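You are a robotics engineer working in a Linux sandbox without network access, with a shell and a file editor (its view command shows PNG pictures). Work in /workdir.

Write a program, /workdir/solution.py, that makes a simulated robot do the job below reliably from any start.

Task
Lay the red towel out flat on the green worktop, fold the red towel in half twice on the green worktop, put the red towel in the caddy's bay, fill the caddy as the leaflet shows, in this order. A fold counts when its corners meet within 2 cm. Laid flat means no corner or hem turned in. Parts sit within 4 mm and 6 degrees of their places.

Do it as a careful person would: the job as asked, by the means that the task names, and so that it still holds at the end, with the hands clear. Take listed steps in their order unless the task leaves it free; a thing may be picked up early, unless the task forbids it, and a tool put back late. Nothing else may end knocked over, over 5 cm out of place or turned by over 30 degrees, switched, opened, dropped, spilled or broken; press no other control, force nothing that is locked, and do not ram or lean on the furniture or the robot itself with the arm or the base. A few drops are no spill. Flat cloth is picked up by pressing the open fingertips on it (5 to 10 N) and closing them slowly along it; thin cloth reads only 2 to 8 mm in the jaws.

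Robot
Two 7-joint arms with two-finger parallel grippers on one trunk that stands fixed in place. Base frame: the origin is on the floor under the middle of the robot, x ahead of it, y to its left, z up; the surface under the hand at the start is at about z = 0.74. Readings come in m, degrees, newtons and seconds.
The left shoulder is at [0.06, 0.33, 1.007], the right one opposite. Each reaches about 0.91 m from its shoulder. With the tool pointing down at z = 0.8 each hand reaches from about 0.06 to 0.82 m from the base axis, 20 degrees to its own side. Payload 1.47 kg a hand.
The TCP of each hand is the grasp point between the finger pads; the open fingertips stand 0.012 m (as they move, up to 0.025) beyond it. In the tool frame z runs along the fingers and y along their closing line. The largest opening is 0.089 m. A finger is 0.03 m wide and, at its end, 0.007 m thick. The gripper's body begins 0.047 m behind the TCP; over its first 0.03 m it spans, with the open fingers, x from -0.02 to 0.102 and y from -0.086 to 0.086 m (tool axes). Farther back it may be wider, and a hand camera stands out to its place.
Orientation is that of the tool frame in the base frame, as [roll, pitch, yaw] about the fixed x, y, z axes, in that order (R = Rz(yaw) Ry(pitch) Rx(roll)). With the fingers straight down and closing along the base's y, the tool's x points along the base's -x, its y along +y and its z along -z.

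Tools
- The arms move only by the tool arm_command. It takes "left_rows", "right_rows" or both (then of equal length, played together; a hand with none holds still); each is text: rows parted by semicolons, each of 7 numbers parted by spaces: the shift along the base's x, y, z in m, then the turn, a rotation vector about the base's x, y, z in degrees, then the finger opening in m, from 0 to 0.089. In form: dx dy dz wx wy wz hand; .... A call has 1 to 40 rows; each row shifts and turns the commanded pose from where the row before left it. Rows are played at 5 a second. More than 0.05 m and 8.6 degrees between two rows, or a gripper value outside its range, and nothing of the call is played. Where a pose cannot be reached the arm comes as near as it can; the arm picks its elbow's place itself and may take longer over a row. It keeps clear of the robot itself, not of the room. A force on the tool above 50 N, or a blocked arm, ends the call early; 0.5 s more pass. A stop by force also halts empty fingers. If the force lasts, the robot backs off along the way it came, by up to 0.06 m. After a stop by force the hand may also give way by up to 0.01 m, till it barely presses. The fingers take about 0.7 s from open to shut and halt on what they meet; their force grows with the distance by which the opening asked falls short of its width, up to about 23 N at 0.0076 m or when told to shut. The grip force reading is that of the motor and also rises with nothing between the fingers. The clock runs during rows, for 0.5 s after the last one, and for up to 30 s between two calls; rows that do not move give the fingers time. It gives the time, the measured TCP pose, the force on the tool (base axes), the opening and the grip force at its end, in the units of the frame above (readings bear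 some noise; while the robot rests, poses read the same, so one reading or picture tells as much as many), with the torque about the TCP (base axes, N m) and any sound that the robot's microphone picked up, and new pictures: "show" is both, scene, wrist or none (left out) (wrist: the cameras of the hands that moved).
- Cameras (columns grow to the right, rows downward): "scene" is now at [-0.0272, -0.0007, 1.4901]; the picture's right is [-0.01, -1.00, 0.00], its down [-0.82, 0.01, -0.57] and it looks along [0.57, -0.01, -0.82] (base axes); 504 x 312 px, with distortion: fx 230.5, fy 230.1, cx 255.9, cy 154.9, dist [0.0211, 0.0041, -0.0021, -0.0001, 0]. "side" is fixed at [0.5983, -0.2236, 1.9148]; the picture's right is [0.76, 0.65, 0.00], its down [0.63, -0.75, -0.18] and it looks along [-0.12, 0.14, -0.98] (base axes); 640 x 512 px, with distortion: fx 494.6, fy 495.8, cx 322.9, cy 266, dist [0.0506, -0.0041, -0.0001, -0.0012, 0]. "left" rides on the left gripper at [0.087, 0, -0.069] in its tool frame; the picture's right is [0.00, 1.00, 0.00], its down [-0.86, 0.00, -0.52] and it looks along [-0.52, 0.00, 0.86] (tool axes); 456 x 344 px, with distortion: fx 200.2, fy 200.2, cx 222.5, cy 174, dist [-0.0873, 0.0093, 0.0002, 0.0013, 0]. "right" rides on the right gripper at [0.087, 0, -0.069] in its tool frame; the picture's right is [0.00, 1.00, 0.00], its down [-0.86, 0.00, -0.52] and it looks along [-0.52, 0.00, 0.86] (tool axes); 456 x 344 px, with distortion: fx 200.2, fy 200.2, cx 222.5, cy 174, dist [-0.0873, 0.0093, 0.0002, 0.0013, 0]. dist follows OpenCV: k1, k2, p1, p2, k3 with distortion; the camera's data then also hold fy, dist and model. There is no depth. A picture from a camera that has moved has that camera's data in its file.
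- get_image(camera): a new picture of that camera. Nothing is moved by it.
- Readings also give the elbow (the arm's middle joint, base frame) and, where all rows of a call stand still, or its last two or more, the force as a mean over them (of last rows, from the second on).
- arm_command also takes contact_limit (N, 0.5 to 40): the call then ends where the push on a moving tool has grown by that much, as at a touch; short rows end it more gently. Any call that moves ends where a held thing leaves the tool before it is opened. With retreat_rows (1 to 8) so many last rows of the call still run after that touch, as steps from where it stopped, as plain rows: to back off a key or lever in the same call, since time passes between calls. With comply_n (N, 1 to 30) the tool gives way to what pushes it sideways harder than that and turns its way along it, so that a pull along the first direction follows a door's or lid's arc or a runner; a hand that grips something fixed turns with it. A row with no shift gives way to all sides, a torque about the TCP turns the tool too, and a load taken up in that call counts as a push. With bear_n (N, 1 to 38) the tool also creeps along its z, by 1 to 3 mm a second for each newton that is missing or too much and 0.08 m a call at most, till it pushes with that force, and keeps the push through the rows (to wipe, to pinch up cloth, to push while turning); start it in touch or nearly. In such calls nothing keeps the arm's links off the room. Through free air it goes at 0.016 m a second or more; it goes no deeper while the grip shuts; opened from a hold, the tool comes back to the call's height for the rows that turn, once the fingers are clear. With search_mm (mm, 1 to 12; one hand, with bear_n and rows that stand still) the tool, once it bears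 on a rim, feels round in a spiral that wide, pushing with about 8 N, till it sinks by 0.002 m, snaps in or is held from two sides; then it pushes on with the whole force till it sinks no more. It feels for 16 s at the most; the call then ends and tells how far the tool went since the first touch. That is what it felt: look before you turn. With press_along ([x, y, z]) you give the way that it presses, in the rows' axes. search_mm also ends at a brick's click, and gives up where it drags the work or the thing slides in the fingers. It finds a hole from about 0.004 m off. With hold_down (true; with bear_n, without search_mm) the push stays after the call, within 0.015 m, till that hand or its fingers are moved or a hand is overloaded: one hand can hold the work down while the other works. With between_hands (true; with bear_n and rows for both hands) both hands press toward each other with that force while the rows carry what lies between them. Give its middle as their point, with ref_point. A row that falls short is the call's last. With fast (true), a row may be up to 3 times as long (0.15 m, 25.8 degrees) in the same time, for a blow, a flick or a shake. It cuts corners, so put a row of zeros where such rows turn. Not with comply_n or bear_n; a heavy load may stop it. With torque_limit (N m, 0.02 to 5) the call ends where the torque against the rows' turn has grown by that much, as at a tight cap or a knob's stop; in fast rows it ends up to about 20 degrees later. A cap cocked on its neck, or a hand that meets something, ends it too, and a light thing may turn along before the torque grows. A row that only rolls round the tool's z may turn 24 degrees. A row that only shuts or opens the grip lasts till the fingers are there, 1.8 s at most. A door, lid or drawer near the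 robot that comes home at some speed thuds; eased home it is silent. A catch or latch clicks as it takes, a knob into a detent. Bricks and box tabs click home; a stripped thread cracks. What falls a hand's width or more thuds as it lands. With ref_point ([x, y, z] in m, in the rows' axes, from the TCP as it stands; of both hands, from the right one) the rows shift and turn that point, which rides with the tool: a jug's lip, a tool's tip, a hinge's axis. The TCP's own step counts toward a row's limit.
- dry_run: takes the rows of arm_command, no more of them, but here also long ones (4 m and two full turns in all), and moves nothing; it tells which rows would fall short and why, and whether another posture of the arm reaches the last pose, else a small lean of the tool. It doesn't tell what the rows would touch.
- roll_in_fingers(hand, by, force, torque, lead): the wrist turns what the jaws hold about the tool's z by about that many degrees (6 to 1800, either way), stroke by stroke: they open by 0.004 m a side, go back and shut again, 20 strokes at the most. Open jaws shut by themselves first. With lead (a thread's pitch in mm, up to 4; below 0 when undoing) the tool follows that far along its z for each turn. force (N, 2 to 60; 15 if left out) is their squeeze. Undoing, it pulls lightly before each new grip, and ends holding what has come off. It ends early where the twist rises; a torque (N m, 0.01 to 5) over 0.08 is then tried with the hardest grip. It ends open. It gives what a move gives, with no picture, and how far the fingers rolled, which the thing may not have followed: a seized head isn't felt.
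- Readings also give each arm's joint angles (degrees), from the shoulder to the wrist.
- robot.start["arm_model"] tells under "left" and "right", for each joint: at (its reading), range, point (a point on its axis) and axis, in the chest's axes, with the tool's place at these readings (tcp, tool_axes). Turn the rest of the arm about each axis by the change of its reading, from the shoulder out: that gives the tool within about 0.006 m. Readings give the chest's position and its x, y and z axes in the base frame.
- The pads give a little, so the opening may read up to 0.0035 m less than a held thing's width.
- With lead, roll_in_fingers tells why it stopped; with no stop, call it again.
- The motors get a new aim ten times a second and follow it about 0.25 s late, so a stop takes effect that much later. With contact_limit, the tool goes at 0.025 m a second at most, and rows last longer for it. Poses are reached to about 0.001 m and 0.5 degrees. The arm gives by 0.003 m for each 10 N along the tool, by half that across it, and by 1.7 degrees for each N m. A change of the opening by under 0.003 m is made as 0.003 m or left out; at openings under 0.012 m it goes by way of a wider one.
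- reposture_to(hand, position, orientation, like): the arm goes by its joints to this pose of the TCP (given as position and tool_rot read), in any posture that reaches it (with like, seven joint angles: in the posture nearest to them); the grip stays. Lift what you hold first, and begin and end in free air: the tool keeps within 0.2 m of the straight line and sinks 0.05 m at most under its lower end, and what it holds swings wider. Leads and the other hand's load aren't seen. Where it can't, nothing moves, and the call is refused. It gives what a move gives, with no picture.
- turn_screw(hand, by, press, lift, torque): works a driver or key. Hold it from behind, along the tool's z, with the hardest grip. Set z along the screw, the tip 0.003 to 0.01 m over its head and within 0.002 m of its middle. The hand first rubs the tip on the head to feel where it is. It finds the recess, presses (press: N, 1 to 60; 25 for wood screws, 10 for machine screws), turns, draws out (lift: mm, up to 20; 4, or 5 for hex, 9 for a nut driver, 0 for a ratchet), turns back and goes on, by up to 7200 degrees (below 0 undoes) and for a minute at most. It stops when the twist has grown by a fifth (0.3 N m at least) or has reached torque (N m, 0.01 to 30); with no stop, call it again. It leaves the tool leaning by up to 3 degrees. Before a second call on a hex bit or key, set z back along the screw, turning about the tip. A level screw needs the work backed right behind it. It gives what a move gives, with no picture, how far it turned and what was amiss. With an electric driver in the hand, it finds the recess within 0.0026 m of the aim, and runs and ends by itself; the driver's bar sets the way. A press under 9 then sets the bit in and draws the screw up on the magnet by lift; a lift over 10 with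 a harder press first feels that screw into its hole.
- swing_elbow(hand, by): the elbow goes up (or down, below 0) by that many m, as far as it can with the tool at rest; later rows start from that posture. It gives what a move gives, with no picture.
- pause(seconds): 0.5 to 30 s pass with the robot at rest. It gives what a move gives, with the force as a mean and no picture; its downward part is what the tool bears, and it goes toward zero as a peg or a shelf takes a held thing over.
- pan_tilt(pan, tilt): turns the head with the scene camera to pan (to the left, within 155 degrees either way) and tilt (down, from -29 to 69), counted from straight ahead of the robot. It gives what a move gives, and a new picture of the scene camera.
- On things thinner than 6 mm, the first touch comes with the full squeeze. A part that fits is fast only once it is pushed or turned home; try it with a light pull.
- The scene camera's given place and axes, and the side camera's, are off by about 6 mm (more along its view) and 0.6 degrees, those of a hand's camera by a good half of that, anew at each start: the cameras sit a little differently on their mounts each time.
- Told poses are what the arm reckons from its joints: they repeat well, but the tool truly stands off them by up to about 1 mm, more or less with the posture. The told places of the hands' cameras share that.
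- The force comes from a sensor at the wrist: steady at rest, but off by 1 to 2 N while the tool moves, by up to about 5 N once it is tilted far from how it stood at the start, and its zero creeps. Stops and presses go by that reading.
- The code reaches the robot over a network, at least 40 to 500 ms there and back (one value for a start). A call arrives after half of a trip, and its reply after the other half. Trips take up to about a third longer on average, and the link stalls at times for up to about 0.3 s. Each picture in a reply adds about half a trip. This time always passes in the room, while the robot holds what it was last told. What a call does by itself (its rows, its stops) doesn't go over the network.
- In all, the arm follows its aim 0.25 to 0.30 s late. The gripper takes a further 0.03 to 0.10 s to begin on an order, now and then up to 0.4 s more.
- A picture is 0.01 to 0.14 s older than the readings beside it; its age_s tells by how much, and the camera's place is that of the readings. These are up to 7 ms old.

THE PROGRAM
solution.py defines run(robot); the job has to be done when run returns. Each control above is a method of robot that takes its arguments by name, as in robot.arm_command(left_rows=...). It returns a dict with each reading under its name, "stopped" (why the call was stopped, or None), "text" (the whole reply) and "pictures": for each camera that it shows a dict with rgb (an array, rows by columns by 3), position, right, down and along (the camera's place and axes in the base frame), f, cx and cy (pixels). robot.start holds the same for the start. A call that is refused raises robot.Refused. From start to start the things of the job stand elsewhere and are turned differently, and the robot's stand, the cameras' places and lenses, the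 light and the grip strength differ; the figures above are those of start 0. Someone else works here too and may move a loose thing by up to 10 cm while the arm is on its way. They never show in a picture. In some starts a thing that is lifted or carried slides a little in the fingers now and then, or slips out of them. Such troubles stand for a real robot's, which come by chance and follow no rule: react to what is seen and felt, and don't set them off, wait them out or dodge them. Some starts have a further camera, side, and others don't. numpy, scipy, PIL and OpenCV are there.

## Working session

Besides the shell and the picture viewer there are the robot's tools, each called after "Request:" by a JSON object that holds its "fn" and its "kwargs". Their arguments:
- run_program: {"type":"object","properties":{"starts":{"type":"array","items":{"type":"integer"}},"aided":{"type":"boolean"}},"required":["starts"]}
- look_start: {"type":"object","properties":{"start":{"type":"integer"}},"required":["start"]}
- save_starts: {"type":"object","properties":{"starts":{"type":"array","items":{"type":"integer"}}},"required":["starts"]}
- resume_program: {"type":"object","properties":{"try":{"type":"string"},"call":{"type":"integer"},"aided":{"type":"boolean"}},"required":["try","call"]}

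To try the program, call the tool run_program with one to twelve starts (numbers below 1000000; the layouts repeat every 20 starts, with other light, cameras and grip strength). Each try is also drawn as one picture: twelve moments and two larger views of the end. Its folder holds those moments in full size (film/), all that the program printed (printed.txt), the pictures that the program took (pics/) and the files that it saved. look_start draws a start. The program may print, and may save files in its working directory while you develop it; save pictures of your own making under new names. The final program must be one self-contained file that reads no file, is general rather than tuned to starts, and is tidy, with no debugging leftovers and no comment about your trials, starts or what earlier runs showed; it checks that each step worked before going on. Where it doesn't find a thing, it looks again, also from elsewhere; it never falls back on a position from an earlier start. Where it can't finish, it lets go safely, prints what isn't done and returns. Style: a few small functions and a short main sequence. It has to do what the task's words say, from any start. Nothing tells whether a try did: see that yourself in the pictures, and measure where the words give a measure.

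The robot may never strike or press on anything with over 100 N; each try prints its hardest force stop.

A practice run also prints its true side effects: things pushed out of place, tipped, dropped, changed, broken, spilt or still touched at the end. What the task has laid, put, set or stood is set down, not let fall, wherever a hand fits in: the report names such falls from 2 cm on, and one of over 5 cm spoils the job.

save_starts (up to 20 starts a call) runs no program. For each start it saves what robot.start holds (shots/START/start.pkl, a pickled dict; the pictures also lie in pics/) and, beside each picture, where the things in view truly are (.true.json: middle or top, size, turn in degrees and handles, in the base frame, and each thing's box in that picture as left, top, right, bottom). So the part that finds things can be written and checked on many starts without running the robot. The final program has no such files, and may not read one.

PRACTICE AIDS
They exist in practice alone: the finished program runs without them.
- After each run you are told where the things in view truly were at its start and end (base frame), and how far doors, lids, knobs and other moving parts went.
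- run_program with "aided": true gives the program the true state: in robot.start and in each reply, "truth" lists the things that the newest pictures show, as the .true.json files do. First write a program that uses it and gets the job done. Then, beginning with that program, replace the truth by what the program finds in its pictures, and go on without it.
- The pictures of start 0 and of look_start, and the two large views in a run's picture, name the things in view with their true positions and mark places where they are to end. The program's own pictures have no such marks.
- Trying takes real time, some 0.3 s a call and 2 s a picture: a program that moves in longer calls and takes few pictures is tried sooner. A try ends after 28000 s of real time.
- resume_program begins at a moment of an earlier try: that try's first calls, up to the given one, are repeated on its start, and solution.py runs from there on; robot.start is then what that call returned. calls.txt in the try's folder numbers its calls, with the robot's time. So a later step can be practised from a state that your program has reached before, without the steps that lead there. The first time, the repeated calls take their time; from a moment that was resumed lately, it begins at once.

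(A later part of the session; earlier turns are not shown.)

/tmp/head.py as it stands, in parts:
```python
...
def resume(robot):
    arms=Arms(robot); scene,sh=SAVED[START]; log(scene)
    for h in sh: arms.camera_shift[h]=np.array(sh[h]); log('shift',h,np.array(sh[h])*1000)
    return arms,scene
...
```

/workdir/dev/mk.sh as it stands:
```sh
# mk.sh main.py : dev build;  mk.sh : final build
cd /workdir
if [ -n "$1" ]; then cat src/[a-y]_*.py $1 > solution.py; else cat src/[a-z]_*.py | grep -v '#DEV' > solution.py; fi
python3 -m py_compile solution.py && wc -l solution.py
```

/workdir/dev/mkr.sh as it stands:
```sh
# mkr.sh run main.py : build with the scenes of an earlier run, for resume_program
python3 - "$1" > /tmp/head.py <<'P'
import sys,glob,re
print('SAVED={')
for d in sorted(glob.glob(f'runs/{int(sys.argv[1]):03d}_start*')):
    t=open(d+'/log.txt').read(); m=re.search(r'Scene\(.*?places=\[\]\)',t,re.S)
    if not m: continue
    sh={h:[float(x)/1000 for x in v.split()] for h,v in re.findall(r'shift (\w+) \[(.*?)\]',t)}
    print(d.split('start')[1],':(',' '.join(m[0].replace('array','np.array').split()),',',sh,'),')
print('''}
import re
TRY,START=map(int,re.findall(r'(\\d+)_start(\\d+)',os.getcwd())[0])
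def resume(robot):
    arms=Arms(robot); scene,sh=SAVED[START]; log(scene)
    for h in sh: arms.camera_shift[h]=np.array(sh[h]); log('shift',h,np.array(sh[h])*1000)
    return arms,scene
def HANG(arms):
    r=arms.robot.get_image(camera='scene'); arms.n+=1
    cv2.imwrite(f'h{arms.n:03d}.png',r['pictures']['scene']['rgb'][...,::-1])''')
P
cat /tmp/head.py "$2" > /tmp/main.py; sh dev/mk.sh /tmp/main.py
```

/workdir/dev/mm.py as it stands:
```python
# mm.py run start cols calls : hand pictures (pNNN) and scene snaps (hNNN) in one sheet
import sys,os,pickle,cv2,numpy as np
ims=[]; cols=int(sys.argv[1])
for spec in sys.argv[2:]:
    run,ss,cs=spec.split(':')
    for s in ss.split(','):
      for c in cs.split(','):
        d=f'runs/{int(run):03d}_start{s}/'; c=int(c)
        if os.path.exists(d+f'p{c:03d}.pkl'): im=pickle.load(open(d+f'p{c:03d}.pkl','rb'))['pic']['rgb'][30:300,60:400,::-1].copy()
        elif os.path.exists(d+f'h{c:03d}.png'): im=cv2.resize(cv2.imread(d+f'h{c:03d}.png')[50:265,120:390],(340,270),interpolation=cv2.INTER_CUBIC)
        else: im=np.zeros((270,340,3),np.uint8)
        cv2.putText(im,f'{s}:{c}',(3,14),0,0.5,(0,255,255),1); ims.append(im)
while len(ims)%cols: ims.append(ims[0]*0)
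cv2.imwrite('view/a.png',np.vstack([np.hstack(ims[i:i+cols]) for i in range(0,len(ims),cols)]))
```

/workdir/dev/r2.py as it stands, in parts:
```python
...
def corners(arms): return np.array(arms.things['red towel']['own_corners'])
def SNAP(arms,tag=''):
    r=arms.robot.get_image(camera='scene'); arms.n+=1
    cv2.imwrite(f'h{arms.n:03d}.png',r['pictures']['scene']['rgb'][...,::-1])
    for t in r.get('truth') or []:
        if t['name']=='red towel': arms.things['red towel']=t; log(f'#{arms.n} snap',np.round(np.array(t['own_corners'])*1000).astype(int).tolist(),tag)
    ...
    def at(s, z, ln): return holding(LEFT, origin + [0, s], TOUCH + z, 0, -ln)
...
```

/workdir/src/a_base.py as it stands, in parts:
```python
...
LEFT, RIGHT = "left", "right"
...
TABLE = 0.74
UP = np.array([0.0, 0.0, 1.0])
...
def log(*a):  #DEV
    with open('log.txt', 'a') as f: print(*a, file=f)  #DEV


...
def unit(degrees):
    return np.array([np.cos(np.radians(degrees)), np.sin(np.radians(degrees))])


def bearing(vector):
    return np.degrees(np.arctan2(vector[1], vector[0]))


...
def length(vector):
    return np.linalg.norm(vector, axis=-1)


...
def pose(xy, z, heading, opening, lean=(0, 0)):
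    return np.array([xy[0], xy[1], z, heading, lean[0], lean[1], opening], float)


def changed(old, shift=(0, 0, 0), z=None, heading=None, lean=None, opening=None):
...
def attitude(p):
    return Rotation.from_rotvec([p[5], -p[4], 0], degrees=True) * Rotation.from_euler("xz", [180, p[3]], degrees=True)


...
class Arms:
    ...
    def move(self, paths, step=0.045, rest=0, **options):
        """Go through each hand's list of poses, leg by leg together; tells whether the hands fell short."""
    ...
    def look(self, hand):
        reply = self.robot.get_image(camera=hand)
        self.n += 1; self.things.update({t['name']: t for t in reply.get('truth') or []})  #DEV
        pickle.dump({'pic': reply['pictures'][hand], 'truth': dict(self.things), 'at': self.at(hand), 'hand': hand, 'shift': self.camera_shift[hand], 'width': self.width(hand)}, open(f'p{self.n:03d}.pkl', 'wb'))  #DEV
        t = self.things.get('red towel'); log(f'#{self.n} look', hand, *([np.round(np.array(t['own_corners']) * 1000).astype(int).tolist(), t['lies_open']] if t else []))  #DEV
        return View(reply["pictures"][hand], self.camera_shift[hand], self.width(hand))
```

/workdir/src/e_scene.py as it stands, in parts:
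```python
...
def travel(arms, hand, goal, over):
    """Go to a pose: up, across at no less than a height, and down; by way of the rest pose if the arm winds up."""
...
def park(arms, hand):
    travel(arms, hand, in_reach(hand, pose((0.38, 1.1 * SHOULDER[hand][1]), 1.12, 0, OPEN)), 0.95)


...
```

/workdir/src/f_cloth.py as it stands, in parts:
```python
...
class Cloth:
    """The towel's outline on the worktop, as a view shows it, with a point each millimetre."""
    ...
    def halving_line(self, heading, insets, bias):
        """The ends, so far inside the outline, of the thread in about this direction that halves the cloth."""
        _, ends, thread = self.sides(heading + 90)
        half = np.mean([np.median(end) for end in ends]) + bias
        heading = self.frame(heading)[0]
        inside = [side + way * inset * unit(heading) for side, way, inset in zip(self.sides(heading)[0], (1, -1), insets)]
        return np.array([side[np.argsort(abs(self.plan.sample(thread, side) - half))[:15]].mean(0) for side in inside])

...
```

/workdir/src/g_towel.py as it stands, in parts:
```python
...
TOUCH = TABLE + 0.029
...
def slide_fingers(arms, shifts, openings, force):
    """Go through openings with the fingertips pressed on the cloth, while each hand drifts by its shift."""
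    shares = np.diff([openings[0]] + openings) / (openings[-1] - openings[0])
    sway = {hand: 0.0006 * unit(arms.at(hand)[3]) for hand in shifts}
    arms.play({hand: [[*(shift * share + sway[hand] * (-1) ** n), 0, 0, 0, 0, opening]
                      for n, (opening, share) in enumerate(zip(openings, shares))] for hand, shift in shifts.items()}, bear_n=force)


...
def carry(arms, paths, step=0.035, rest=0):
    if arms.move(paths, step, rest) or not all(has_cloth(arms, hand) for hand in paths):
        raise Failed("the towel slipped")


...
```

```bash
cd /workdir; cut -c1-250 runs/038_start50/log.txt; ls runs/038_start50
```

```text
Scene(room=Room(front=np.float64(0.3240000000000002), right=np.float64(-0.7899999999999998), left=np.float64(0.5980000000000014), leaflet_foot=np.float64(0.7760000000000006), leaflet_left=np.float64(-0.1019999999999992)), caddy=array([  0.497,  -0.32
shift left [0.768 4.254 1.783]
shift right [ 0.088 -2.825 -1.291]
#1 look left [[491, 457, 742], [489, 456, 741], [485, 18, 741], [492, 20, 742]] 0.51
#2 t=195.6 (3.8) L [0.422 0.099 0.829] [0 0 0] F[0.4, -0.3, -0.3] w0.0889 j[  8   5  24 136  -4  39  35] 
#3 look left [[491, 457, 742], [489, 456, 741], [485, 18, 741], [492, 20, 742]] 0.51
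drift [-1.796 -0.414] 0.88
#4 t=197.0 (1.4) L [0.42  0.099 0.774] [0 0 0] F[-0.2, -0.7, -0.4] w0.0889 j[ 10  14  22 138 -10  30  40] 
#5 t=200.5 (3.5) L [0.422 0.054 0.767] [0 0 0] F[0.4, 2.2, 8.5] w0.0108 j[ 15  19  21 132 -13  31  47] 
pinched 0.0108
#6 look left [[493, 404, 742], [490, 404, 741], [486, 3, 741], [490, 1, 742]] 0.46
#7 t=204.6 (4.1) L [0.441 0.14  1.044] [  0   0 -90] F[1.7, -4.0, -3.5] w0.0097 j[ -3  -1  -7 139  83  96 -48] 
#8 t=208.8 (4.2) R [ 0.444 -0.015  1.046] [ 0  0 90] F[0.1, 0.2, 0.4] w0.0587 j[ 56  -1 -44 138  98  81 -48] 
#9 look right [[511, 220, 741], [507, 223, 741], [363, 117, 856], [502, 100, 990]] 0.2
#10 snap [[511, 220, 741], [507, 223, 741], [363, 117, 856], [502, 100, 990]] offer
#11 t=211.1 (2.3) R [0.444 0.075 1.044] [ 0  0 90] F[0.1, -0.1, 0.2] w0.0587 j[ 61   6 -37 132 110  76 -48] 
#12 look right [[511, 220, 741], [507, 222, 741], [365, 114, 842], [494, 107, 986]] 0.2
#13 snap [[512, 220, 741], [507, 222, 741], [371, 128, 839], [494, 106, 986]] around
#14 t=212.9 (1.8) R [0.444 0.075 1.045] [ 0  0 90] F[0.0, 0.1, 0.5] w0.0 j[ 61   6 -37 132 110  76 -48] 
#15 look right [[512, 220, 741], [507, 222, 741], [371, 128, 839], [496, 103, 986]] 0.19
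#16 look left [[512, 220, 741], [507, 222, 741], [373, 129, 839], [496, 103, 986]] 0.19
#17 t=214.8 (1.9) L [0.441 0.139 1.044] [  0   0 -90] F[1.7, -3.8, -3.3] w0.0297 j[ -3  -1  -7 139  83  96 -48] 
#18 look right [[511, 219, 741], [507, 222, 741], [378, 133, 819], [498, 112, 978]] 0.19
#19 t=216.7 (1.9) L [0.441 0.24  1.045] [  0   0 -90] F[1.3, -4.0, -3.9] w0.0297 j[-11   4 -15 132  72 108 -49] 
#20 look right [[511, 219, 741], [507, 222, 741], [404, 204, 818], [479, 203, 964]] 0.13
#21 look left [[511, 219, 741], [507, 222, 741], [404, 205, 818], [479, 205, 964]] 0.13
#22 snap [[511, 219, 741], [507, 222, 741], [404, 204, 819], [479, 206, 964]] handed
calls.txt
film
film.png
h010.png
h013.png
h022.png
log.txt
p001.pkl
p003.pkl
p006.pkl
p009.pkl
p012.pkl
p015.pkl
p016.pkl
p018.pkl
p020.pkl
p021.pkl
pics
printed.txt
solution.py
```

```bash
cd /workdir; python3 dev/mm.py 4 38:50:3,6,9,10,12,13,15,16,18,20,21,22
```

```text
(no output)
```

View /workdir/view/a.png

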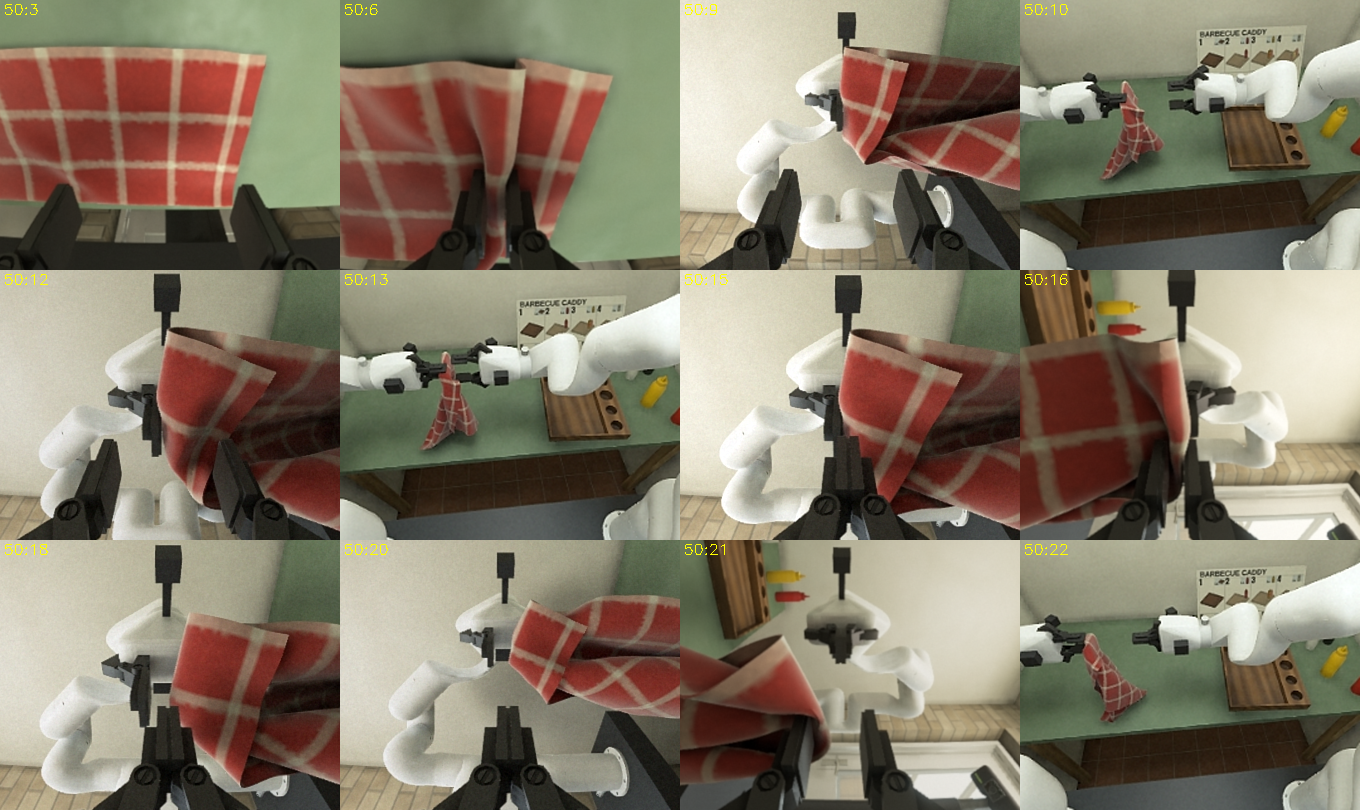

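```bash
cd /workdir
cat > dev/zh.py <<'P'
def scooping(xy, z, heading, lean, opening):
    """The pose whose lower fingertip ends at this place, pointing along a heading."""
    p = pose(xy, z, heading - 90, opening, lean * unit(heading))
    return changed(p, -0.025 * attitude(p).apply(UP) + (opening / 2 + 0.007) * np.append(np.cos(np.radians(lean)) * unit(heading), np.sin(np.radians(lean))))
def arch(arms, scene, strip, inset=0.07, to=0.04, force=8):
    ends = strip.halving_line(90, (0, 0.02), 0)
    heading = bearing(ends[1] - ends[0])
    grip = pose(ends[0] + inset * unit(heading), TOUCH + 0.005, heading, 0.088)
    travel(arms, LEFT, changed(grip, z=0.83), 0.86)
    wait = scooping(ends[0] - 0.04 * unit(heading), TABLE + 0.015, heading, 45, 0.04)
    travel(arms, RIGHT, wait, 0.9)
    arms.look(RIGHT)
    arms.move({LEFT: [changed(grip, (0, 0, 0.025)), grip]})
    slide_fingers(arms, {LEFT: np.zeros(2)}, [0.088, *np.linspace(0.088, to, 8), to], force)
    arms.look(RIGHT); arms.look(LEFT)
    return ends[0], heading
P
cat > dev/m2.py <<'P'
def run(robot):
    arms,scene=resume(robot)
    try:
        strip=Cloth(arms.look(LEFT),scene)
        end,heading=arch(arms,scene,strip)
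        slide_fingers(arms, {LEFT: np.zeros(2)}, [0.04,0.035,0.03,0.025,0.02,0.02], 8)
        arms.look(RIGHT)
        arms.move({LEFT:[changed(arms.at(LEFT),(0,0,0.006)),changed(arms.at(LEFT),(0,0,0.006),opening=0.04),changed(arms.at(LEFT),(0,0,0.07),opening=0.04)]},0.02)
        arms.look(RIGHT); arms.look(LEFT)
    except Failed as e: print(e); log('FAILED',e)
P
cat dev/zf.py dev/zh.py dev/m2.py > dev/r2.py; sh dev/mkr.sh 37 dev/r2.py
```

```text
1259 solution.py
```

Request:
{"fn": "resume_program", "kwargs": {"try": "037_start50", "call": 79, "aided": true}}

```text
start 50: the program ran to its end; ended at 213 s after 13 calls; force stops 0; side effects: none; picture: runs/039_start50/film.png
truly, at the start (base frame, m): red towel middle [0.553, 0.315, 0.758], its own corners [[0.49, 0.348, 0.741], [0.478, 0.2, 0.742], [0.646, 0.228, 0.741], [0.682, 0.42, 0.741]], 33% lying open; green worktop top [0.61, -0.1, 0.74], turned 90.0 degrees; caddy's bay top [0.501, -0.291, 0.746], turned -94.0 degrees; barbecue caddy middle [0.498, -0.325, 0.757], turned -94.0 degrees; ketchup bottle middle [0.406, -0.661, 0.818], turned 102.0 degrees; mustard bottle middle [0.494, -0.585, 0.818], turned -156.0 degrees; salt pot middle [0.634, -0.576, 0.781], turned -107.0 degrees; pepper pot middle [0.655, -0.66, 0.781], turned -117.0 degrees; leaflet middle [0.768, -0.32, 0.873], turned -92.0 degrees
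truly, at the end (base frame, m): red towel middle [0.422, 0.234, 0.744], its own corners [[0.493, 0.451, 0.742], [0.491, 0.449, 0.741], [0.47, 0.016, 0.741], [0.476, 0.018, 0.741]], 47% lying open; green worktop top [0.61, -0.1, 0.74], turned 90.0 degrees; caddy's bay top [0.501, -0.291, 0.746], turned -94.0 degrees; barbecue caddy middle [0.498, -0.325, 0.757], turned -94.0 degrees; ketchup bottle middle [0.406, -0.661, 0.818], turned 102.0 degrees; mustard bottle middle [0.494, -0.585, 0.818], turned -156.0 degrees; salt pot middle [0.634, -0.576, 0.781], turned -107.0 degrees; pepper pot middle [0.655, -0.66, 0.781], turned -117.0 degrees
```

```bash
cd /workdir; cat > dev/sh.sh <<'P'
# sh.sh run start [cols] : short log and sheet of all pictures
d=runs/$(printf %03d $1)_start$2
grep -v '^Scene\|^shift' $d/log.txt | sed 's/ j\[[^]]*\]//g' | cut -c1-${W:-170}
python3 dev/mm.py ${3:-4} $1:$2:$(ls $d | grep '^[ph][0-9]' | cut -c2-4 | sort | tail -n +${FROM:-2} | sed 's/^0*//' | paste -sd,)
P
sh dev/sh.sh 39 50
```

```text
#1 look left [[491, 457, 742], [489, 456, 741], [485, 18, 741], [492, 20, 742]] 0.51
#2 t=197.6 (5.8) L [0.42  0.091 0.83 ] [90  0  0] F[0.3, -0.5, -0.2] w0.0889 
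#3 t=201.7 (4.1) R [ 0.421 -0.019  0.791] [ 0  0 45] F[-0.1, 0.0, 0.5] w0.0405 
#4 look right [[491, 457, 742], [489, 456, 741], [485, 18, 741], [492, 20, 742]] 0.51
#5 t=203.2 (1.5) L [0.419 0.09  0.773] [90  0  0] F[0.4, -0.2, 0.1] w0.0889 
#6 t=206.6 (3.4) L [0.421 0.089 0.766] [90  0  0] F[-1.4, -0.7, 8.9] w0.0405 
#7 look right [[493, 454, 742], [491, 452, 741], [479, 18, 741], [485, 20, 741]] 0.48
#8 look left [[493, 454, 742], [491, 452, 741], [479, 18, 741], [485, 20, 741]] 0.48
#9 t=209.8 (3.2) L [0.422 0.09  0.767] [90  0  0] F[0.1, 0.0, 8.2] w0.0187 
#10 look right [[493, 450, 742], [491, 449, 741], [469, 19, 741], [475, 22, 741]] 0.44
#11 t=212.1 (2.3) L [0.419 0.091 0.834] [90  0  0] F[0.2, 0.1, -0.5] w0.0396 
#12 look right [[493, 451, 742], [491, 449, 741], [470, 16, 741], [476, 18, 741]] 0.47
#13 look left [[493, 451, 742], [491, 449, 741], [470, 16, 741], [476, 18, 741]] 0.47
```

View /workdir/view/a.png

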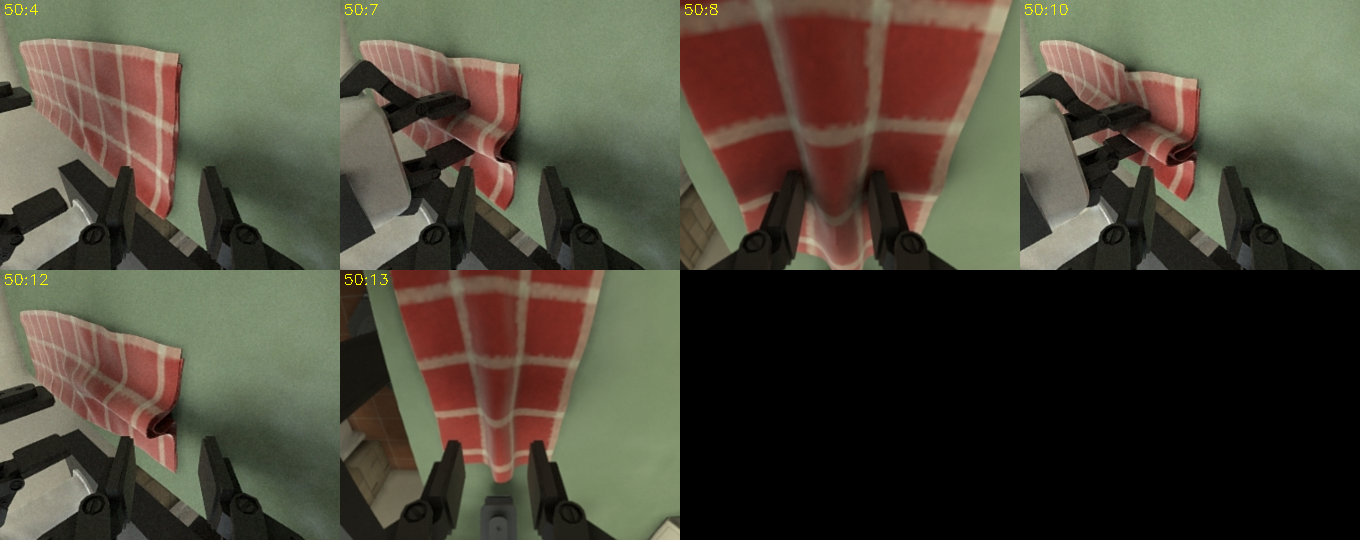

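```bash
cd /workdir; cat > dev/zz.py <<'P'
# zz.py cols scale x0 y0 x1 y1 run:start:calls : crops of hand pictures
import sys,os,pickle,cv2,numpy as np
cols=int(sys.argv[1]); k=float(sys.argv[2]); x0,y0,x1,y1=map(int,sys.argv[3:7]); ims=[]
for spec in sys.argv[7:]:
    run,ss,cs=spec.split(':')
    for s in ss.split(','):
      for c in cs.split(','):
        d=f'runs/{int(run):03d}_start{s}/'; c=int(c)
        im=pickle.load(open(d+f'p{c:03d}.pkl','rb'))['pic']['rgb'][...,::-1] if os.path.exists(d+f'p{c:03d}.pkl') else cv2.imread(d+f'h{c:03d}.png')
        im=cv2.resize(im[y0:y1,x0:x1],None,fx=k,fy=k,interpolation=cv2.INTER_CUBIC)
        im=np.uint8(255*(im/255.)**0.75)
        cv2.putText(im,f'{s}:{c}',(3,14),0,0.5,(0,255,255),1); ims.append(im)
while len(ims)%cols: ims.append(ims[0]*0)
cv2.imwrite('view/a.png',np.vstack([np.hstack(ims[i:i+cols]) for i in range(0,len(ims),cols)]))
P
python3 dev/zz.py 3 4 170 130 280 250 39:50:7,10,12
```

```text
(no output)
```

View /workdir/view/a.png

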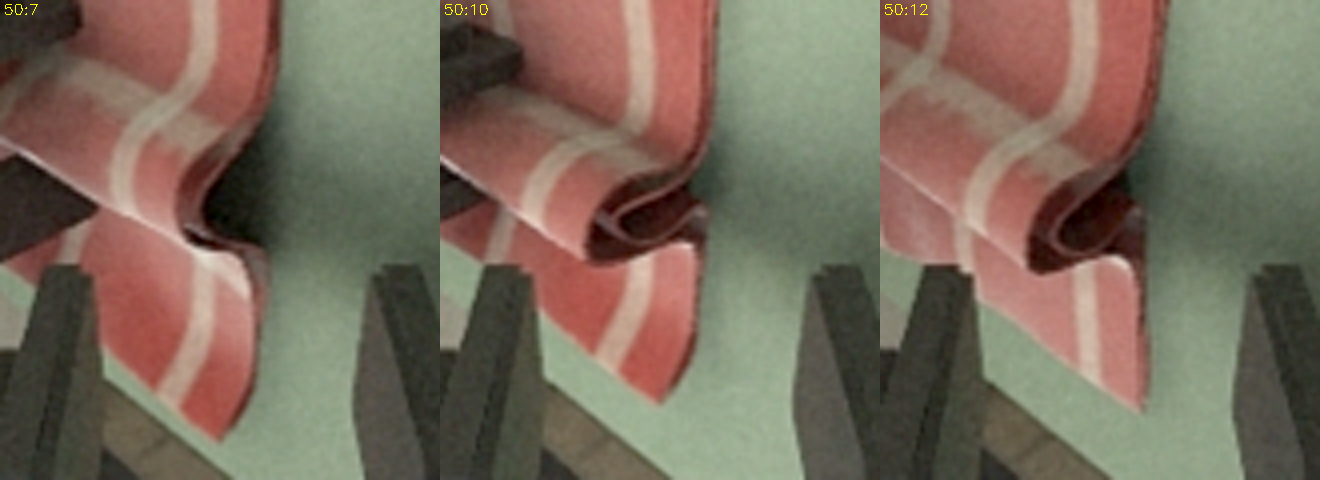

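```bash
cd /workdir
cat > dev/zh.py <<'P'
def tipped(xy, z, heading, lean, opening=0):
    """The pose whose fingertips' middle is at this place, with the jaws along a heading and leant that way."""
    p = pose(xy, z, heading - 90, opening, lean * unit(heading))
    return changed(p, -0.025 * attitude(p).apply(UP))
def scooping(xy, z, heading, lean, opening):
    """The pose whose lower fingertip ends at this place, pointing along a heading."""
    ahead, up = (opening / 2 + 0.007) * unit(lean)
    return tipped(xy + ahead * unit(heading), z + up, heading, lean, opening)
def arch(arms, hand, cloth, end, heading, inset=0.03, to=0.05, force=8):
    grip = pose(end + inset * unit(heading), TOUCH + 0.005, heading, 0.088)
    travel(arms, hand, changed(grip, z=0.83), 0.86)
    drift = cloth.drift(arms.look(hand), grip[:2] + 0.03 * unit(heading))
    grip = changed(grip, drift)
    arms.move({hand: [changed(grip, (0, 0, 0.025)), grip]})
    slide_fingers(arms, {hand: np.zeros(2)}, [0.088, *np.linspace(0.088, to, 7), to], force)
    here = arms.at(hand)
    arms.move({hand: [changed(here, (0, 0, 0.008)), changed(here, (0, 0, 0.07))]}, 0.02)
    return end + drift + here[:2] - grip[:2]
def scoop(arms, hand, end, heading, lean=55, depth=0.022, wide=0.035):
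    travel(arms, hand, scooping(end - 0.02 * unit(heading), TABLE + 0.03, heading, lean, wide), 0.85)
    arms.move({hand: [scooping(end - 0.01 * unit(heading), TABLE + 0.002, heading, lean, wide)]}, 0.015)
    arms.look(hand)
    inside = scooping(end + depth * unit(heading), TABLE + 0.002, heading, lean, wide)
    arms.move({hand: [inside]}, 0.006)
    arms.look(hand)
    arms.move({hand: [changed(inside, opening=0.02), changed(inside, opening=0)]}, rest=2)
    arms.look(hand)
def flip(arms, hand, ends, heading, short=0.028, land=-20):
    span = length(ends[1] - ends[0])
    def at(s, z, lean): return tipped(ends[0] + s * unit(heading), TABLE + z, heading, lean)
    carry(arms, {hand: [at(0.09, 0.1, 40), at(span / 2 - 0.02, 0.195, 10)]}, 0.025)
    arms.look(hand); SNAP(arms, 'top')
    carry(arms, {hand: [at(span * 0.75 - 0.015, 0.125, land), at(span - short - 0.02, 0.04, land)]}, 0.02)
    arms.look(hand); SNAP(arms, 'near')
    last = at(span - short, 0.012, land)
    carry(arms, {hand: [last]}, 0.012)
    arms.look(hand)
    arms.move({hand: [changed(last, 0.008 * unit(heading), opening=0.02)]}, rest=2)
    arms.look(hand)
    arms.move({hand: [changed(last, 0.045 * unit(heading), opening=0.02), changed(last, (*0.045 * unit(heading), 0.07), opening=0.02)]}, 0.012)
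    arms.look(hand)
P
cat > dev/m2.py <<'P'
def run(robot):
    arms,scene=resume(robot)
    try:
        strip=Cloth(arms.look(LEFT),scene)
        ends = strip.halving_line(90, (0, 0), 0); heading = bearing(ends[1] - ends[0]); log(ends)
        end=arch(arms,LEFT,strip,ends[0],heading)
        scoop(arms,LEFT,end,heading)
        flip(arms,LEFT,ends,heading,land=-10)
    except Failed as e: print(e); log('FAILED',e)
P
cat dev/zf.py dev/zh.py dev/m2.py > dev/r2.py; sh dev/mkr.sh 37 dev/r2.py
```

```text
1283 solution.py
```

Request:
{"fn": "resume_program", "kwargs": {"try": "037_start50", "call": 79, "aided": true}}

```text
start 50: the program ran to its end; ended at 219 s after 15 calls; force stops 0; side effects: none; picture: runs/040_start50/film.png
truly, at the start (base frame, m): red towel middle [0.553, 0.315, 0.758], its own corners [[0.49, 0.348, 0.741], [0.478, 0.2, 0.742], [0.646, 0.228, 0.741], [0.682, 0.42, 0.741]], 33% lying open; green worktop top [0.61, -0.1, 0.74], turned 90.0 degrees; caddy's bay top [0.501, -0.291, 0.746], turned -94.0 degrees; barbecue caddy middle [0.498, -0.325, 0.757], turned -94.0 degrees; ketchup bottle middle [0.406, -0.661, 0.818], turned 102.0 degrees; mustard bottle middle [0.494, -0.585, 0.818], turned -156.0 degrees; salt pot middle [0.634, -0.576, 0.781], turned -107.0 degrees; pepper pot middle [0.655, -0.66, 0.781], turned -117.0 degrees; leaflet middle [0.768, -0.32, 0.873], turned -92.0 degrees
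truly, at the end (base frame, m): red towel middle [0.422, 0.238, 0.743], its own corners [[0.492, 0.456, 0.742], [0.49, 0.455, 0.741], [0.486, 0.023, 0.741], [0.492, 0.023, 0.743]], 51% lying open; green worktop top [0.61, -0.1, 0.74], turned 90.0 degrees; caddy's bay top [0.501, -0.291, 0.746], turned -94.0 degrees; barbecue caddy middle [0.498, -0.325, 0.757], turned -94.0 degrees; ketchup bottle middle [0.406, -0.661, 0.818], turned 102.0 degrees; mustard bottle middle [0.494, -0.585, 0.818], turned -156.0 degrees; salt pot middle [0.634, -0.576, 0.781], turned -107.0 degrees; pepper pot middle [0.655, -0.66, 0.781], turned -117.0 degrees
the towel slipped
```

```bash
cd /workdir; sh dev/sh.sh 40 50
```

```text
#1 look left [[491, 457, 742], [489, 456, 741], [485, 18, 741], [492, 20, 742]] 0.51
[[0.419 0.021]
 [0.419 0.458]]
#2 t=197.7 (5.9) L [0.419 0.05  0.83 ] [90  0  0] F[0.2, -0.4, -0.5] w0.0889 
#3 look left [[491, 457, 742], [489, 456, 741], [485, 18, 741], [492, 20, 742]] 0.51
drift [-1.64  -0.266] 0.96
#4 t=199.0 (1.3) L [0.417 0.051 0.774] [90  0  0] F[0.3, -0.4, -0.5] w0.0889 
#5 t=202.1 (3.1) L [0.418 0.05  0.765] [90  0  0] F[0.0, 0.6, 8.6] w0.0495 
#6 t=203.3 (1.2) L [0.417 0.052 0.801] [90  0  0] F[0.4, -0.6, -0.2] w0.0488 stopped in row 4 (left hand): the held thing left the tool; the commanded pose is now the mea
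#7 t=208.6 (5.3) L [ 0.419 -0.007  0.805] [ 0  0 55] F[1.1, -0.5, 2.1] w0.0363 
#8 t=210.1 swing left [ 0.209 -0.188  0.098] [ 0.154 -0.223  0.123] None
#9 t=211.3 (1.2) L [0.418 0.004 0.776] [ 0  0 55] F[1.0, -0.4, 1.7] w0.0363 
#10 look left [[492, 456, 742], [490, 455, 741], [484, 17, 741], [490, 19, 742]] 0.51
#11 t=213.5 (2.2) L [0.418 0.035 0.776] [ 0  0 55] F[1.0, -0.6, 1.8] w0.0367 
#12 look left [[492, 456, 742], [490, 455, 741], [483, 32, 742], [488, 33, 744]] 0.49
#13 t=215.4 (1.9) L [0.418 0.036 0.776] [ 0  0 55] F[0.9, -0.2, 1.7] w0.0 
#14 look left [[492, 456, 742], [490, 455, 741], [482, 30, 743], [484, 31, 746]] 0.49
#15 t=218.7 (3.3) L [0.418 0.215 0.959] [ 0  1 10] F[0.6, 0.3, 0.7] w0.0 
FAILED the towel slipped
```

View /workdir/view/a.png

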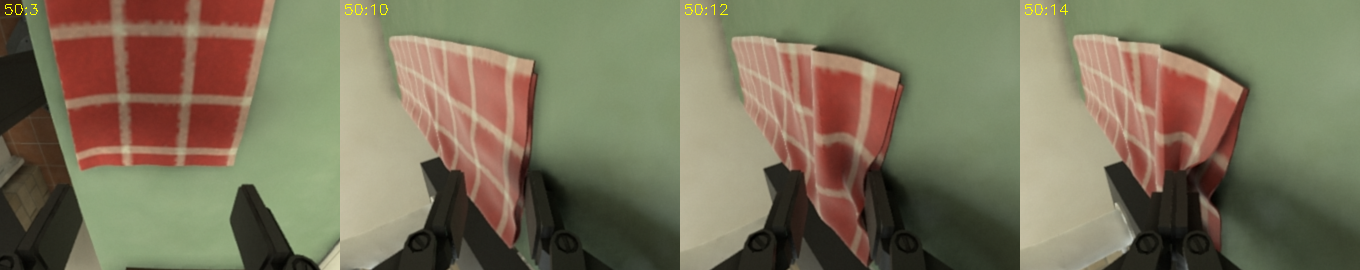

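```bash
cd /workdir
cat > dev/zh.py <<'P'
def tipped(xy, z, heading, lean, opening=0):
    """The pose whose fingertips' middle is at this place, with the jaws along a heading and leant that way."""
    p = pose(xy, z, heading - 90, opening, lean * unit(heading))
    return changed(p, -0.025 * attitude(p).apply(UP))
def scooping(xy, z, heading, lean, opening):
    """The pose whose lower fingertip ends at this place, pointing along a heading."""
    ahead, up = (opening / 2 + 0.007) * unit(lean)
    return tipped(xy + ahead * unit(heading), z + up, heading, lean, opening)
def take_end(arms, cloth, end, heading, inset=0.06, to=0.048, force=8, lean=55, depth=0.02, wide=0.035):
    way = unit(heading)
    grip = pose(end + inset * way, TOUCH + 0.005, heading, 0.088)
    travel(arms, LEFT, changed(grip, z=0.83), 0.86)
    drift = cloth.drift(arms.look(LEFT), grip[:2] + 0.02 * way)
    grip, end = changed(grip, drift), end + drift
    travel(arms, RIGHT, scooping(end - 0.03 * way, TABLE + 0.03, heading, lean, wide), 0.88)
    arms.move({LEFT: [changed(grip, (0, 0, 0.025)), grip]})
    slide_fingers(arms, {LEFT: np.zeros(2)}, [0.088, *np.linspace(0.088, to, 7), to], force)
    arms.move({RIGHT: [scooping(end - 0.01 * way, TABLE + 0.002, heading, lean, wide)]}, 0.015)
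    arms.look(RIGHT)
    inside = scooping(end + depth * way, TABLE + 0.002, heading, lean, wide)
    arms.move({RIGHT: [inside]}, 0.006)
    arms.look(RIGHT)
    arms.move({RIGHT: [changed(inside, opening=0.02), changed(inside, opening=0)]}, rest=2)
    arms.look(RIGHT)
    here = arms.at(LEFT)
    arms.move({LEFT: [changed(here, (0, 0, 0.003), opening=to + 0.015)]})
    arms.move({LEFT: [changed(here, (0, 0, 0.07), opening=to + 0.015)]}, 0.025)
    arms.look(RIGHT)
    park(arms, LEFT)
def zigzag(arms, origin, heading=90, held=0.02, lean=45):
    span = 0.44 - held
    def at(s, z, ln=lean, xy=origin): return tipped(xy + s * unit(heading), TABLE + z, heading, ln)
    carry(arms, {RIGHT: [at(0.07, 0.12), at(0.1, 0.3), at(0.08, span + 0.015), at(0, span + 0.015)]}, 0.03, 5)
    arms.look(RIGHT); SNAP(arms, 'hang')
    carry(arms, {RIGHT: [at(0.005, span), at(0.025, span - 0.02), at(0.25, 0.195)]}, 0.025)
    arms.look(RIGHT); SNAP(arms, 'turn')
    carry(arms, {RIGHT: [at(0.16, 0.16), at(0.1, 0.11)]}, 0.025)
    arms.look(RIGHT); SNAP(arms, 'back')
    c = corners(arms); free = c[np.argsort(c[:, 2])[:2], :2].mean(0)
    target = np.array([origin[0], free[1]])
    carry(arms, {RIGHT: [at(held + 0.025, 0.05, xy=target), at(held, 0.014, xy=target)]}, 0.015)
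    arms.look(RIGHT)
    last = scooping(target + (held - 0.005) * unit(heading), TABLE + 0.008, heading, lean, 0.02)
    arms.move({RIGHT: [last]}, rest=2)
    arms.look(RIGHT)
    arms.move({RIGHT: [changed(last, -0.04 * unit(heading)), changed(last, (*-0.045 * unit(heading), 0.07))]}, 0.012)
    arms.look(RIGHT)
P
cat > dev/m2.py <<'P'
def run(robot):
    arms,scene=resume(robot)
    try:
        strip=Cloth(arms.look(LEFT),scene)
        ends = strip.halving_line(90, (0, 0), 0); heading = bearing(ends[1] - ends[0]); log(ends)
        take_end(arms,strip,ends[0],heading)
        zigzag(arms,ends[0])
    except Failed as e: print(e); log('FAILED',e)
P
cat dev/zf.py dev/zh.py dev/m2.py > dev/r2.py; sh dev/mkr.sh 37 dev/r2.py
```

```text
1288 solution.py
```

Request:
{"fn": "resume_program", "kwargs": {"try": "037_start50", "call": 79, "aided": true}}

```text
start 50: the program ran to its end; ended at 241 s after 31 calls; force stops 0; side effects: none; picture: runs/041_start50/film.png
truly, at the start (base frame, m): red towel middle [0.553, 0.315, 0.758], its own corners [[0.49, 0.348, 0.741], [0.478, 0.2, 0.742], [0.646, 0.228, 0.741], [0.682, 0.42, 0.741]], 33% lying open; green worktop top [0.61, -0.1, 0.74], turned 90.0 degrees; caddy's bay top [0.501, -0.291, 0.746], turned -94.0 degrees; barbecue caddy middle [0.498, -0.325, 0.757], turned -94.0 degrees; ketchup bottle middle [0.406, -0.661, 0.818], turned 102.0 degrees; mustard bottle middle [0.494, -0.585, 0.818], turned -156.0 degrees; salt pot middle [0.634, -0.576, 0.781], turned -107.0 degrees; pepper pot middle [0.655, -0.66, 0.781], turned -117.0 degrees; leaflet middle [0.768, -0.32, 0.873], turned -92.0 degrees
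truly, at the end (base frame, m): red towel middle [0.422, 0.088, 0.749], its own corners [[0.49, -0.003, 0.744], [0.454, -0.043, 0.741], [0.466, -0.012, 0.743], [0.477, -0.01, 0.745]], 26% lying open; green worktop top [0.61, -0.1, 0.74], turned 90.0 degrees; caddy's bay top [0.501, -0.291, 0.746], turned -94.0 degrees; barbecue caddy middle [0.498, -0.325, 0.757], turned -94.0 degrees; ketchup bottle middle [0.406, -0.661, 0.818], turned 102.0 degrees; mustard bottle middle [0.494, -0.585, 0.818], turned -156.0 degrees; salt pot middle [0.634, -0.576, 0.781], turned -107.0 degrees; pepper pot middle [0.655, -0.66, 0.781], turned -117.0 degrees
```

```bash
cd /workdir; FROM=3 sh dev/sh.sh 41 50
```

```text
#1 look left [[491, 457, 742], [489, 456, 741], [485, 18, 741], [492, 20, 742]] 0.51
[[0.419 0.021]
 [0.419 0.458]]
#2 t=197.6 (5.8) L [0.419 0.081 0.829] [90  0  0] F[0.3, -0.1, -0.5] w0.0889 
#3 look left [[491, 457, 742], [489, 456, 741], [485, 18, 741], [492, 20, 742]] 0.51
drift [-1.455 -1.079] 0.94
#4 t=202.0 (4.4) R [ 0.418 -0.016  0.804] [ 0  0 55] F[0.0, 0.1, 0.3] w0.0352 
#5 t=203.1 (1.1) L [0.417 0.079 0.774] [90  0  0] F[0.5, -0.4, 0.1] w0.0889 
#6 t=207.0 (3.9) L [0.419 0.079 0.765] [90  0  0] F[0.2, -0.4, 8.5] w0.0473 
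#7 t=208.3 (1.3) R [0.417 0.003 0.776] [ 0  0 55] F[-0.2, 0.2, 0.2] w0.0352 
#8 look right [[492, 455, 742], [490, 453, 741], [479, 17, 741], [485, 19, 741]] 0.49
#9 t=210.4 (2.1) R [0.419 0.028 0.777] [ 0  0 56] F[-1.5, -9.8, 3.3] w0.0356 
#10 look right [[492, 455, 742], [490, 453, 741], [475, 20, 747], [481, 22, 746]] 0.48
#11 t=212.3 (1.9) R [0.415 0.038 0.776] [ 0 -1 54] F[-0.3, -2.0, 0.3] w0.0024 
#12 look right [[492, 455, 742], [490, 453, 741], [473, 38, 771], [480, 42, 774]] 0.47
#13 t=214.2 (1.9) L [0.418 0.081 0.766] [90  0 -1] F[2.0, 1.0, 1.8] w0.0631 
#14 t=215.4 (1.2) L [0.419 0.08  0.834] [90  0  0] F[0.5, -0.2, -0.5] w0.0631 
#15 look right [[492, 455, 742], [490, 453, 741], [471, 34, 770], [478, 42, 777]] 0.48
#16 t=220.5 (5.1) L [0.381 0.364 1.121] [0 0 0] F[0.6, -0.4, 0.1] w0.0871 
#17 t=225.9 (5.4) R [0.418 0.004 1.192] [ 0  0 45] F[-0.2, 0.2, 0.0] w0.0024 
#18 look right [[456, -21, 756], [464, -49, 751], [475, -1, 1185], [481, -5, 1179]] 0.08
#19 snap [[447, -14, 755], [446, -44, 749], [474, -3, 1184], [480, -6, 1178]] hang
#20 t=230.4 (4.5) R [0.419 0.252 0.952] [ 0  0 45] F[-0.4, 0.2, 0.4] w0.0024 
#21 look right [[487, 32, 754], [457, -1, 741], [470, 239, 941], [476, 239, 931]] 0.29
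#22 snap [[487, 32, 754], [457, -1, 741], [471, 241, 943], [478, 241, 933]] turn
#23 t=233.2 (2.8) R [0.418 0.103 0.868] [ 0  0 45] F[-0.3, 0.4, 0.2] w0.0024 
#24 look right [[487, 32, 754], [457, -1, 741], [462, 88, 840], [467, 86, 836]] 0.27
#25 snap [[487, 32, 754], [457, -1, 741], [462, 88, 840], [466, 86, 836]] back
#26 t=236.2 (3.0) R [0.419 0.018 0.772] [ 0  0 45] F[-0.5, 0.9, 2.2] w0.0024 
#27 look right [[487, 22, 742], [452, -14, 741], [459, 16, 743], [470, 15, 748]] 0.25
#28 t=237.7 (1.5) R [0.418 0.025 0.777] [ 0  0 45] F[-0.3, 0.2, 0.6] w0.0205 
#29 look right [[487, 22, 743], [452, -14, 741], [461, 17, 745], [473, 17, 746]] 0.26
#30 t=240.6 (2.9) R [ 0.419 -0.02   0.848] [ 0  0 45] F[-0.4, 0.3, 0.0] w0.0205 
#31 look right [[490, -3, 744], [454, -43, 741], [466, -12, 743], [477, -10, 745]] 0.26
```

View /workdir/view/a.png

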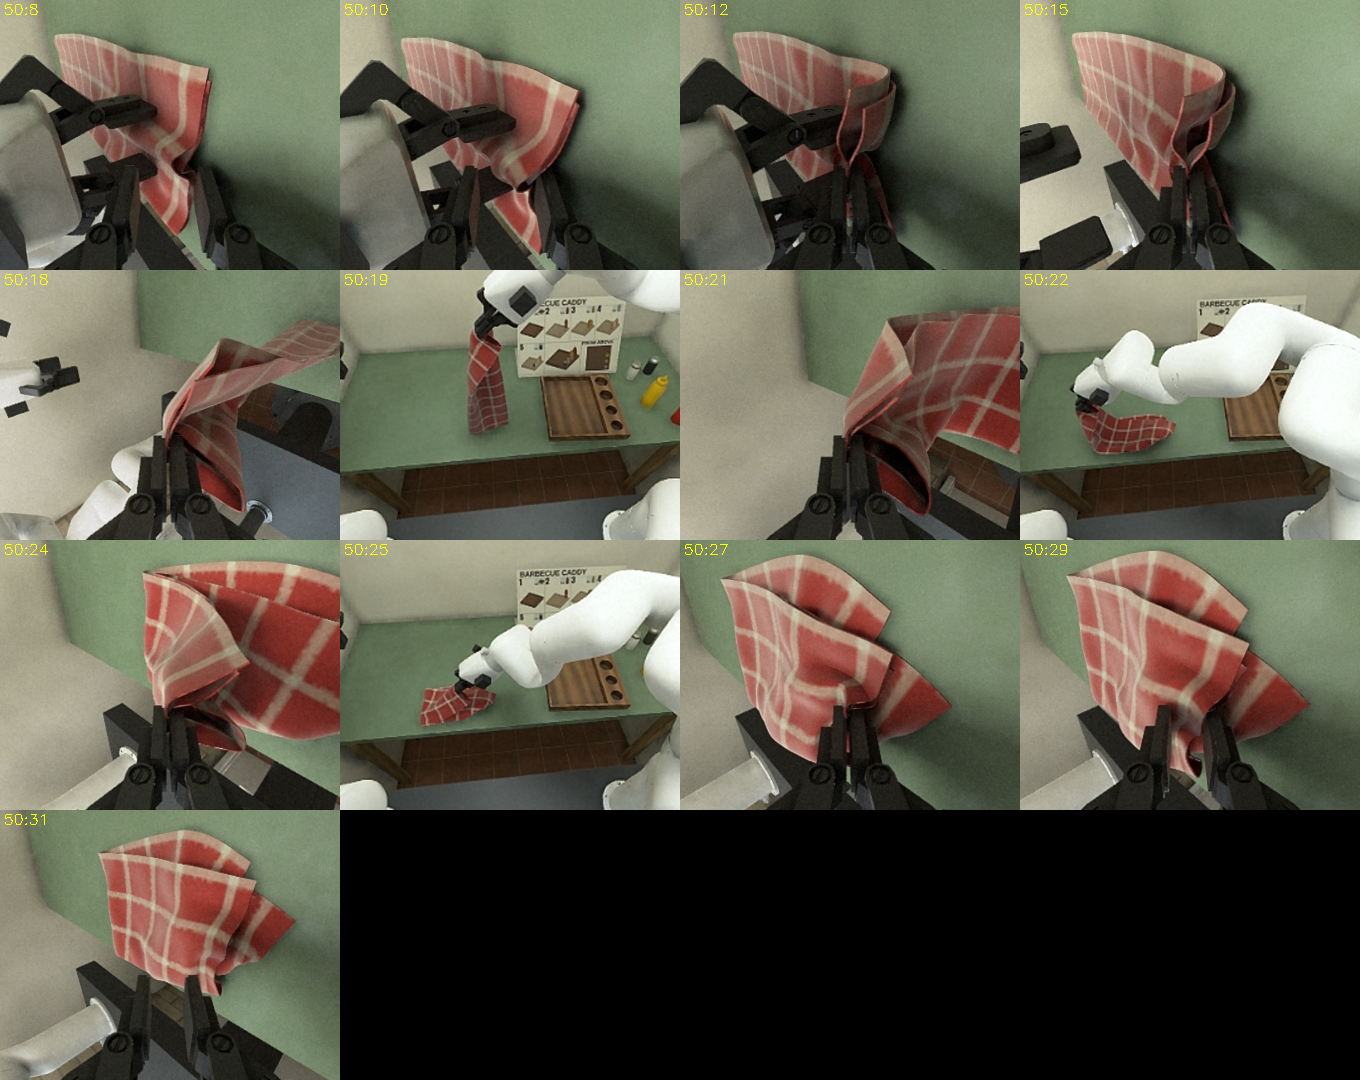

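```bash
cd /workdir
python3 dev/zz.py 4 2.6 150 110 280 260 41:50:8,10,12,15
python3 - <<'P'
import json,glob,numpy as np
seen={}
for d in glob.glob('shots/*'):
    s=int(d.split('/')[1]); 
    if s%20 in seen: continue
    T={}
    for f in glob.glob(d+'/**/*.true.json',recursive=True):
        j=json.load(open(f)); j=j if isinstance(j,list) else j.get('things',j)
        for t in j: T[t['name']]=t
    seen[s%20]=T
for k in sorted(seen):
    T=seen[k]; w=T['green worktop']['top']; c=T.get('barbecue caddy'); l=T.get('leaflet')
    a=np.radians([v for kk,v in c.items() if 'turn' in kk][0]); edge=c['middle'][1]+0.137*abs(np.sin(a))+0.142*abs(np.cos(a))
    front=w[0]-0.28; x=max(front+0.03,0.27)+0.08
    print(k,'front %.2f wall %.2f edge %.3f wall-edge %.2f'%(front,w[1]+0.685,edge,w[1]+0.685-edge),'caddy x %.2f yaw %d'%(c['middle'][0],np.degrees(a)),'leaflet',l and np.round(l['middle'][:2],2),'R reach at landing %.3f'%np.hypot(x-0.06,edge+0.27+0.33))
P
```

```text
Traceback (most recent call last):
  File "<stdin>", line 13, in <module>
IndexError: list index out of range
```

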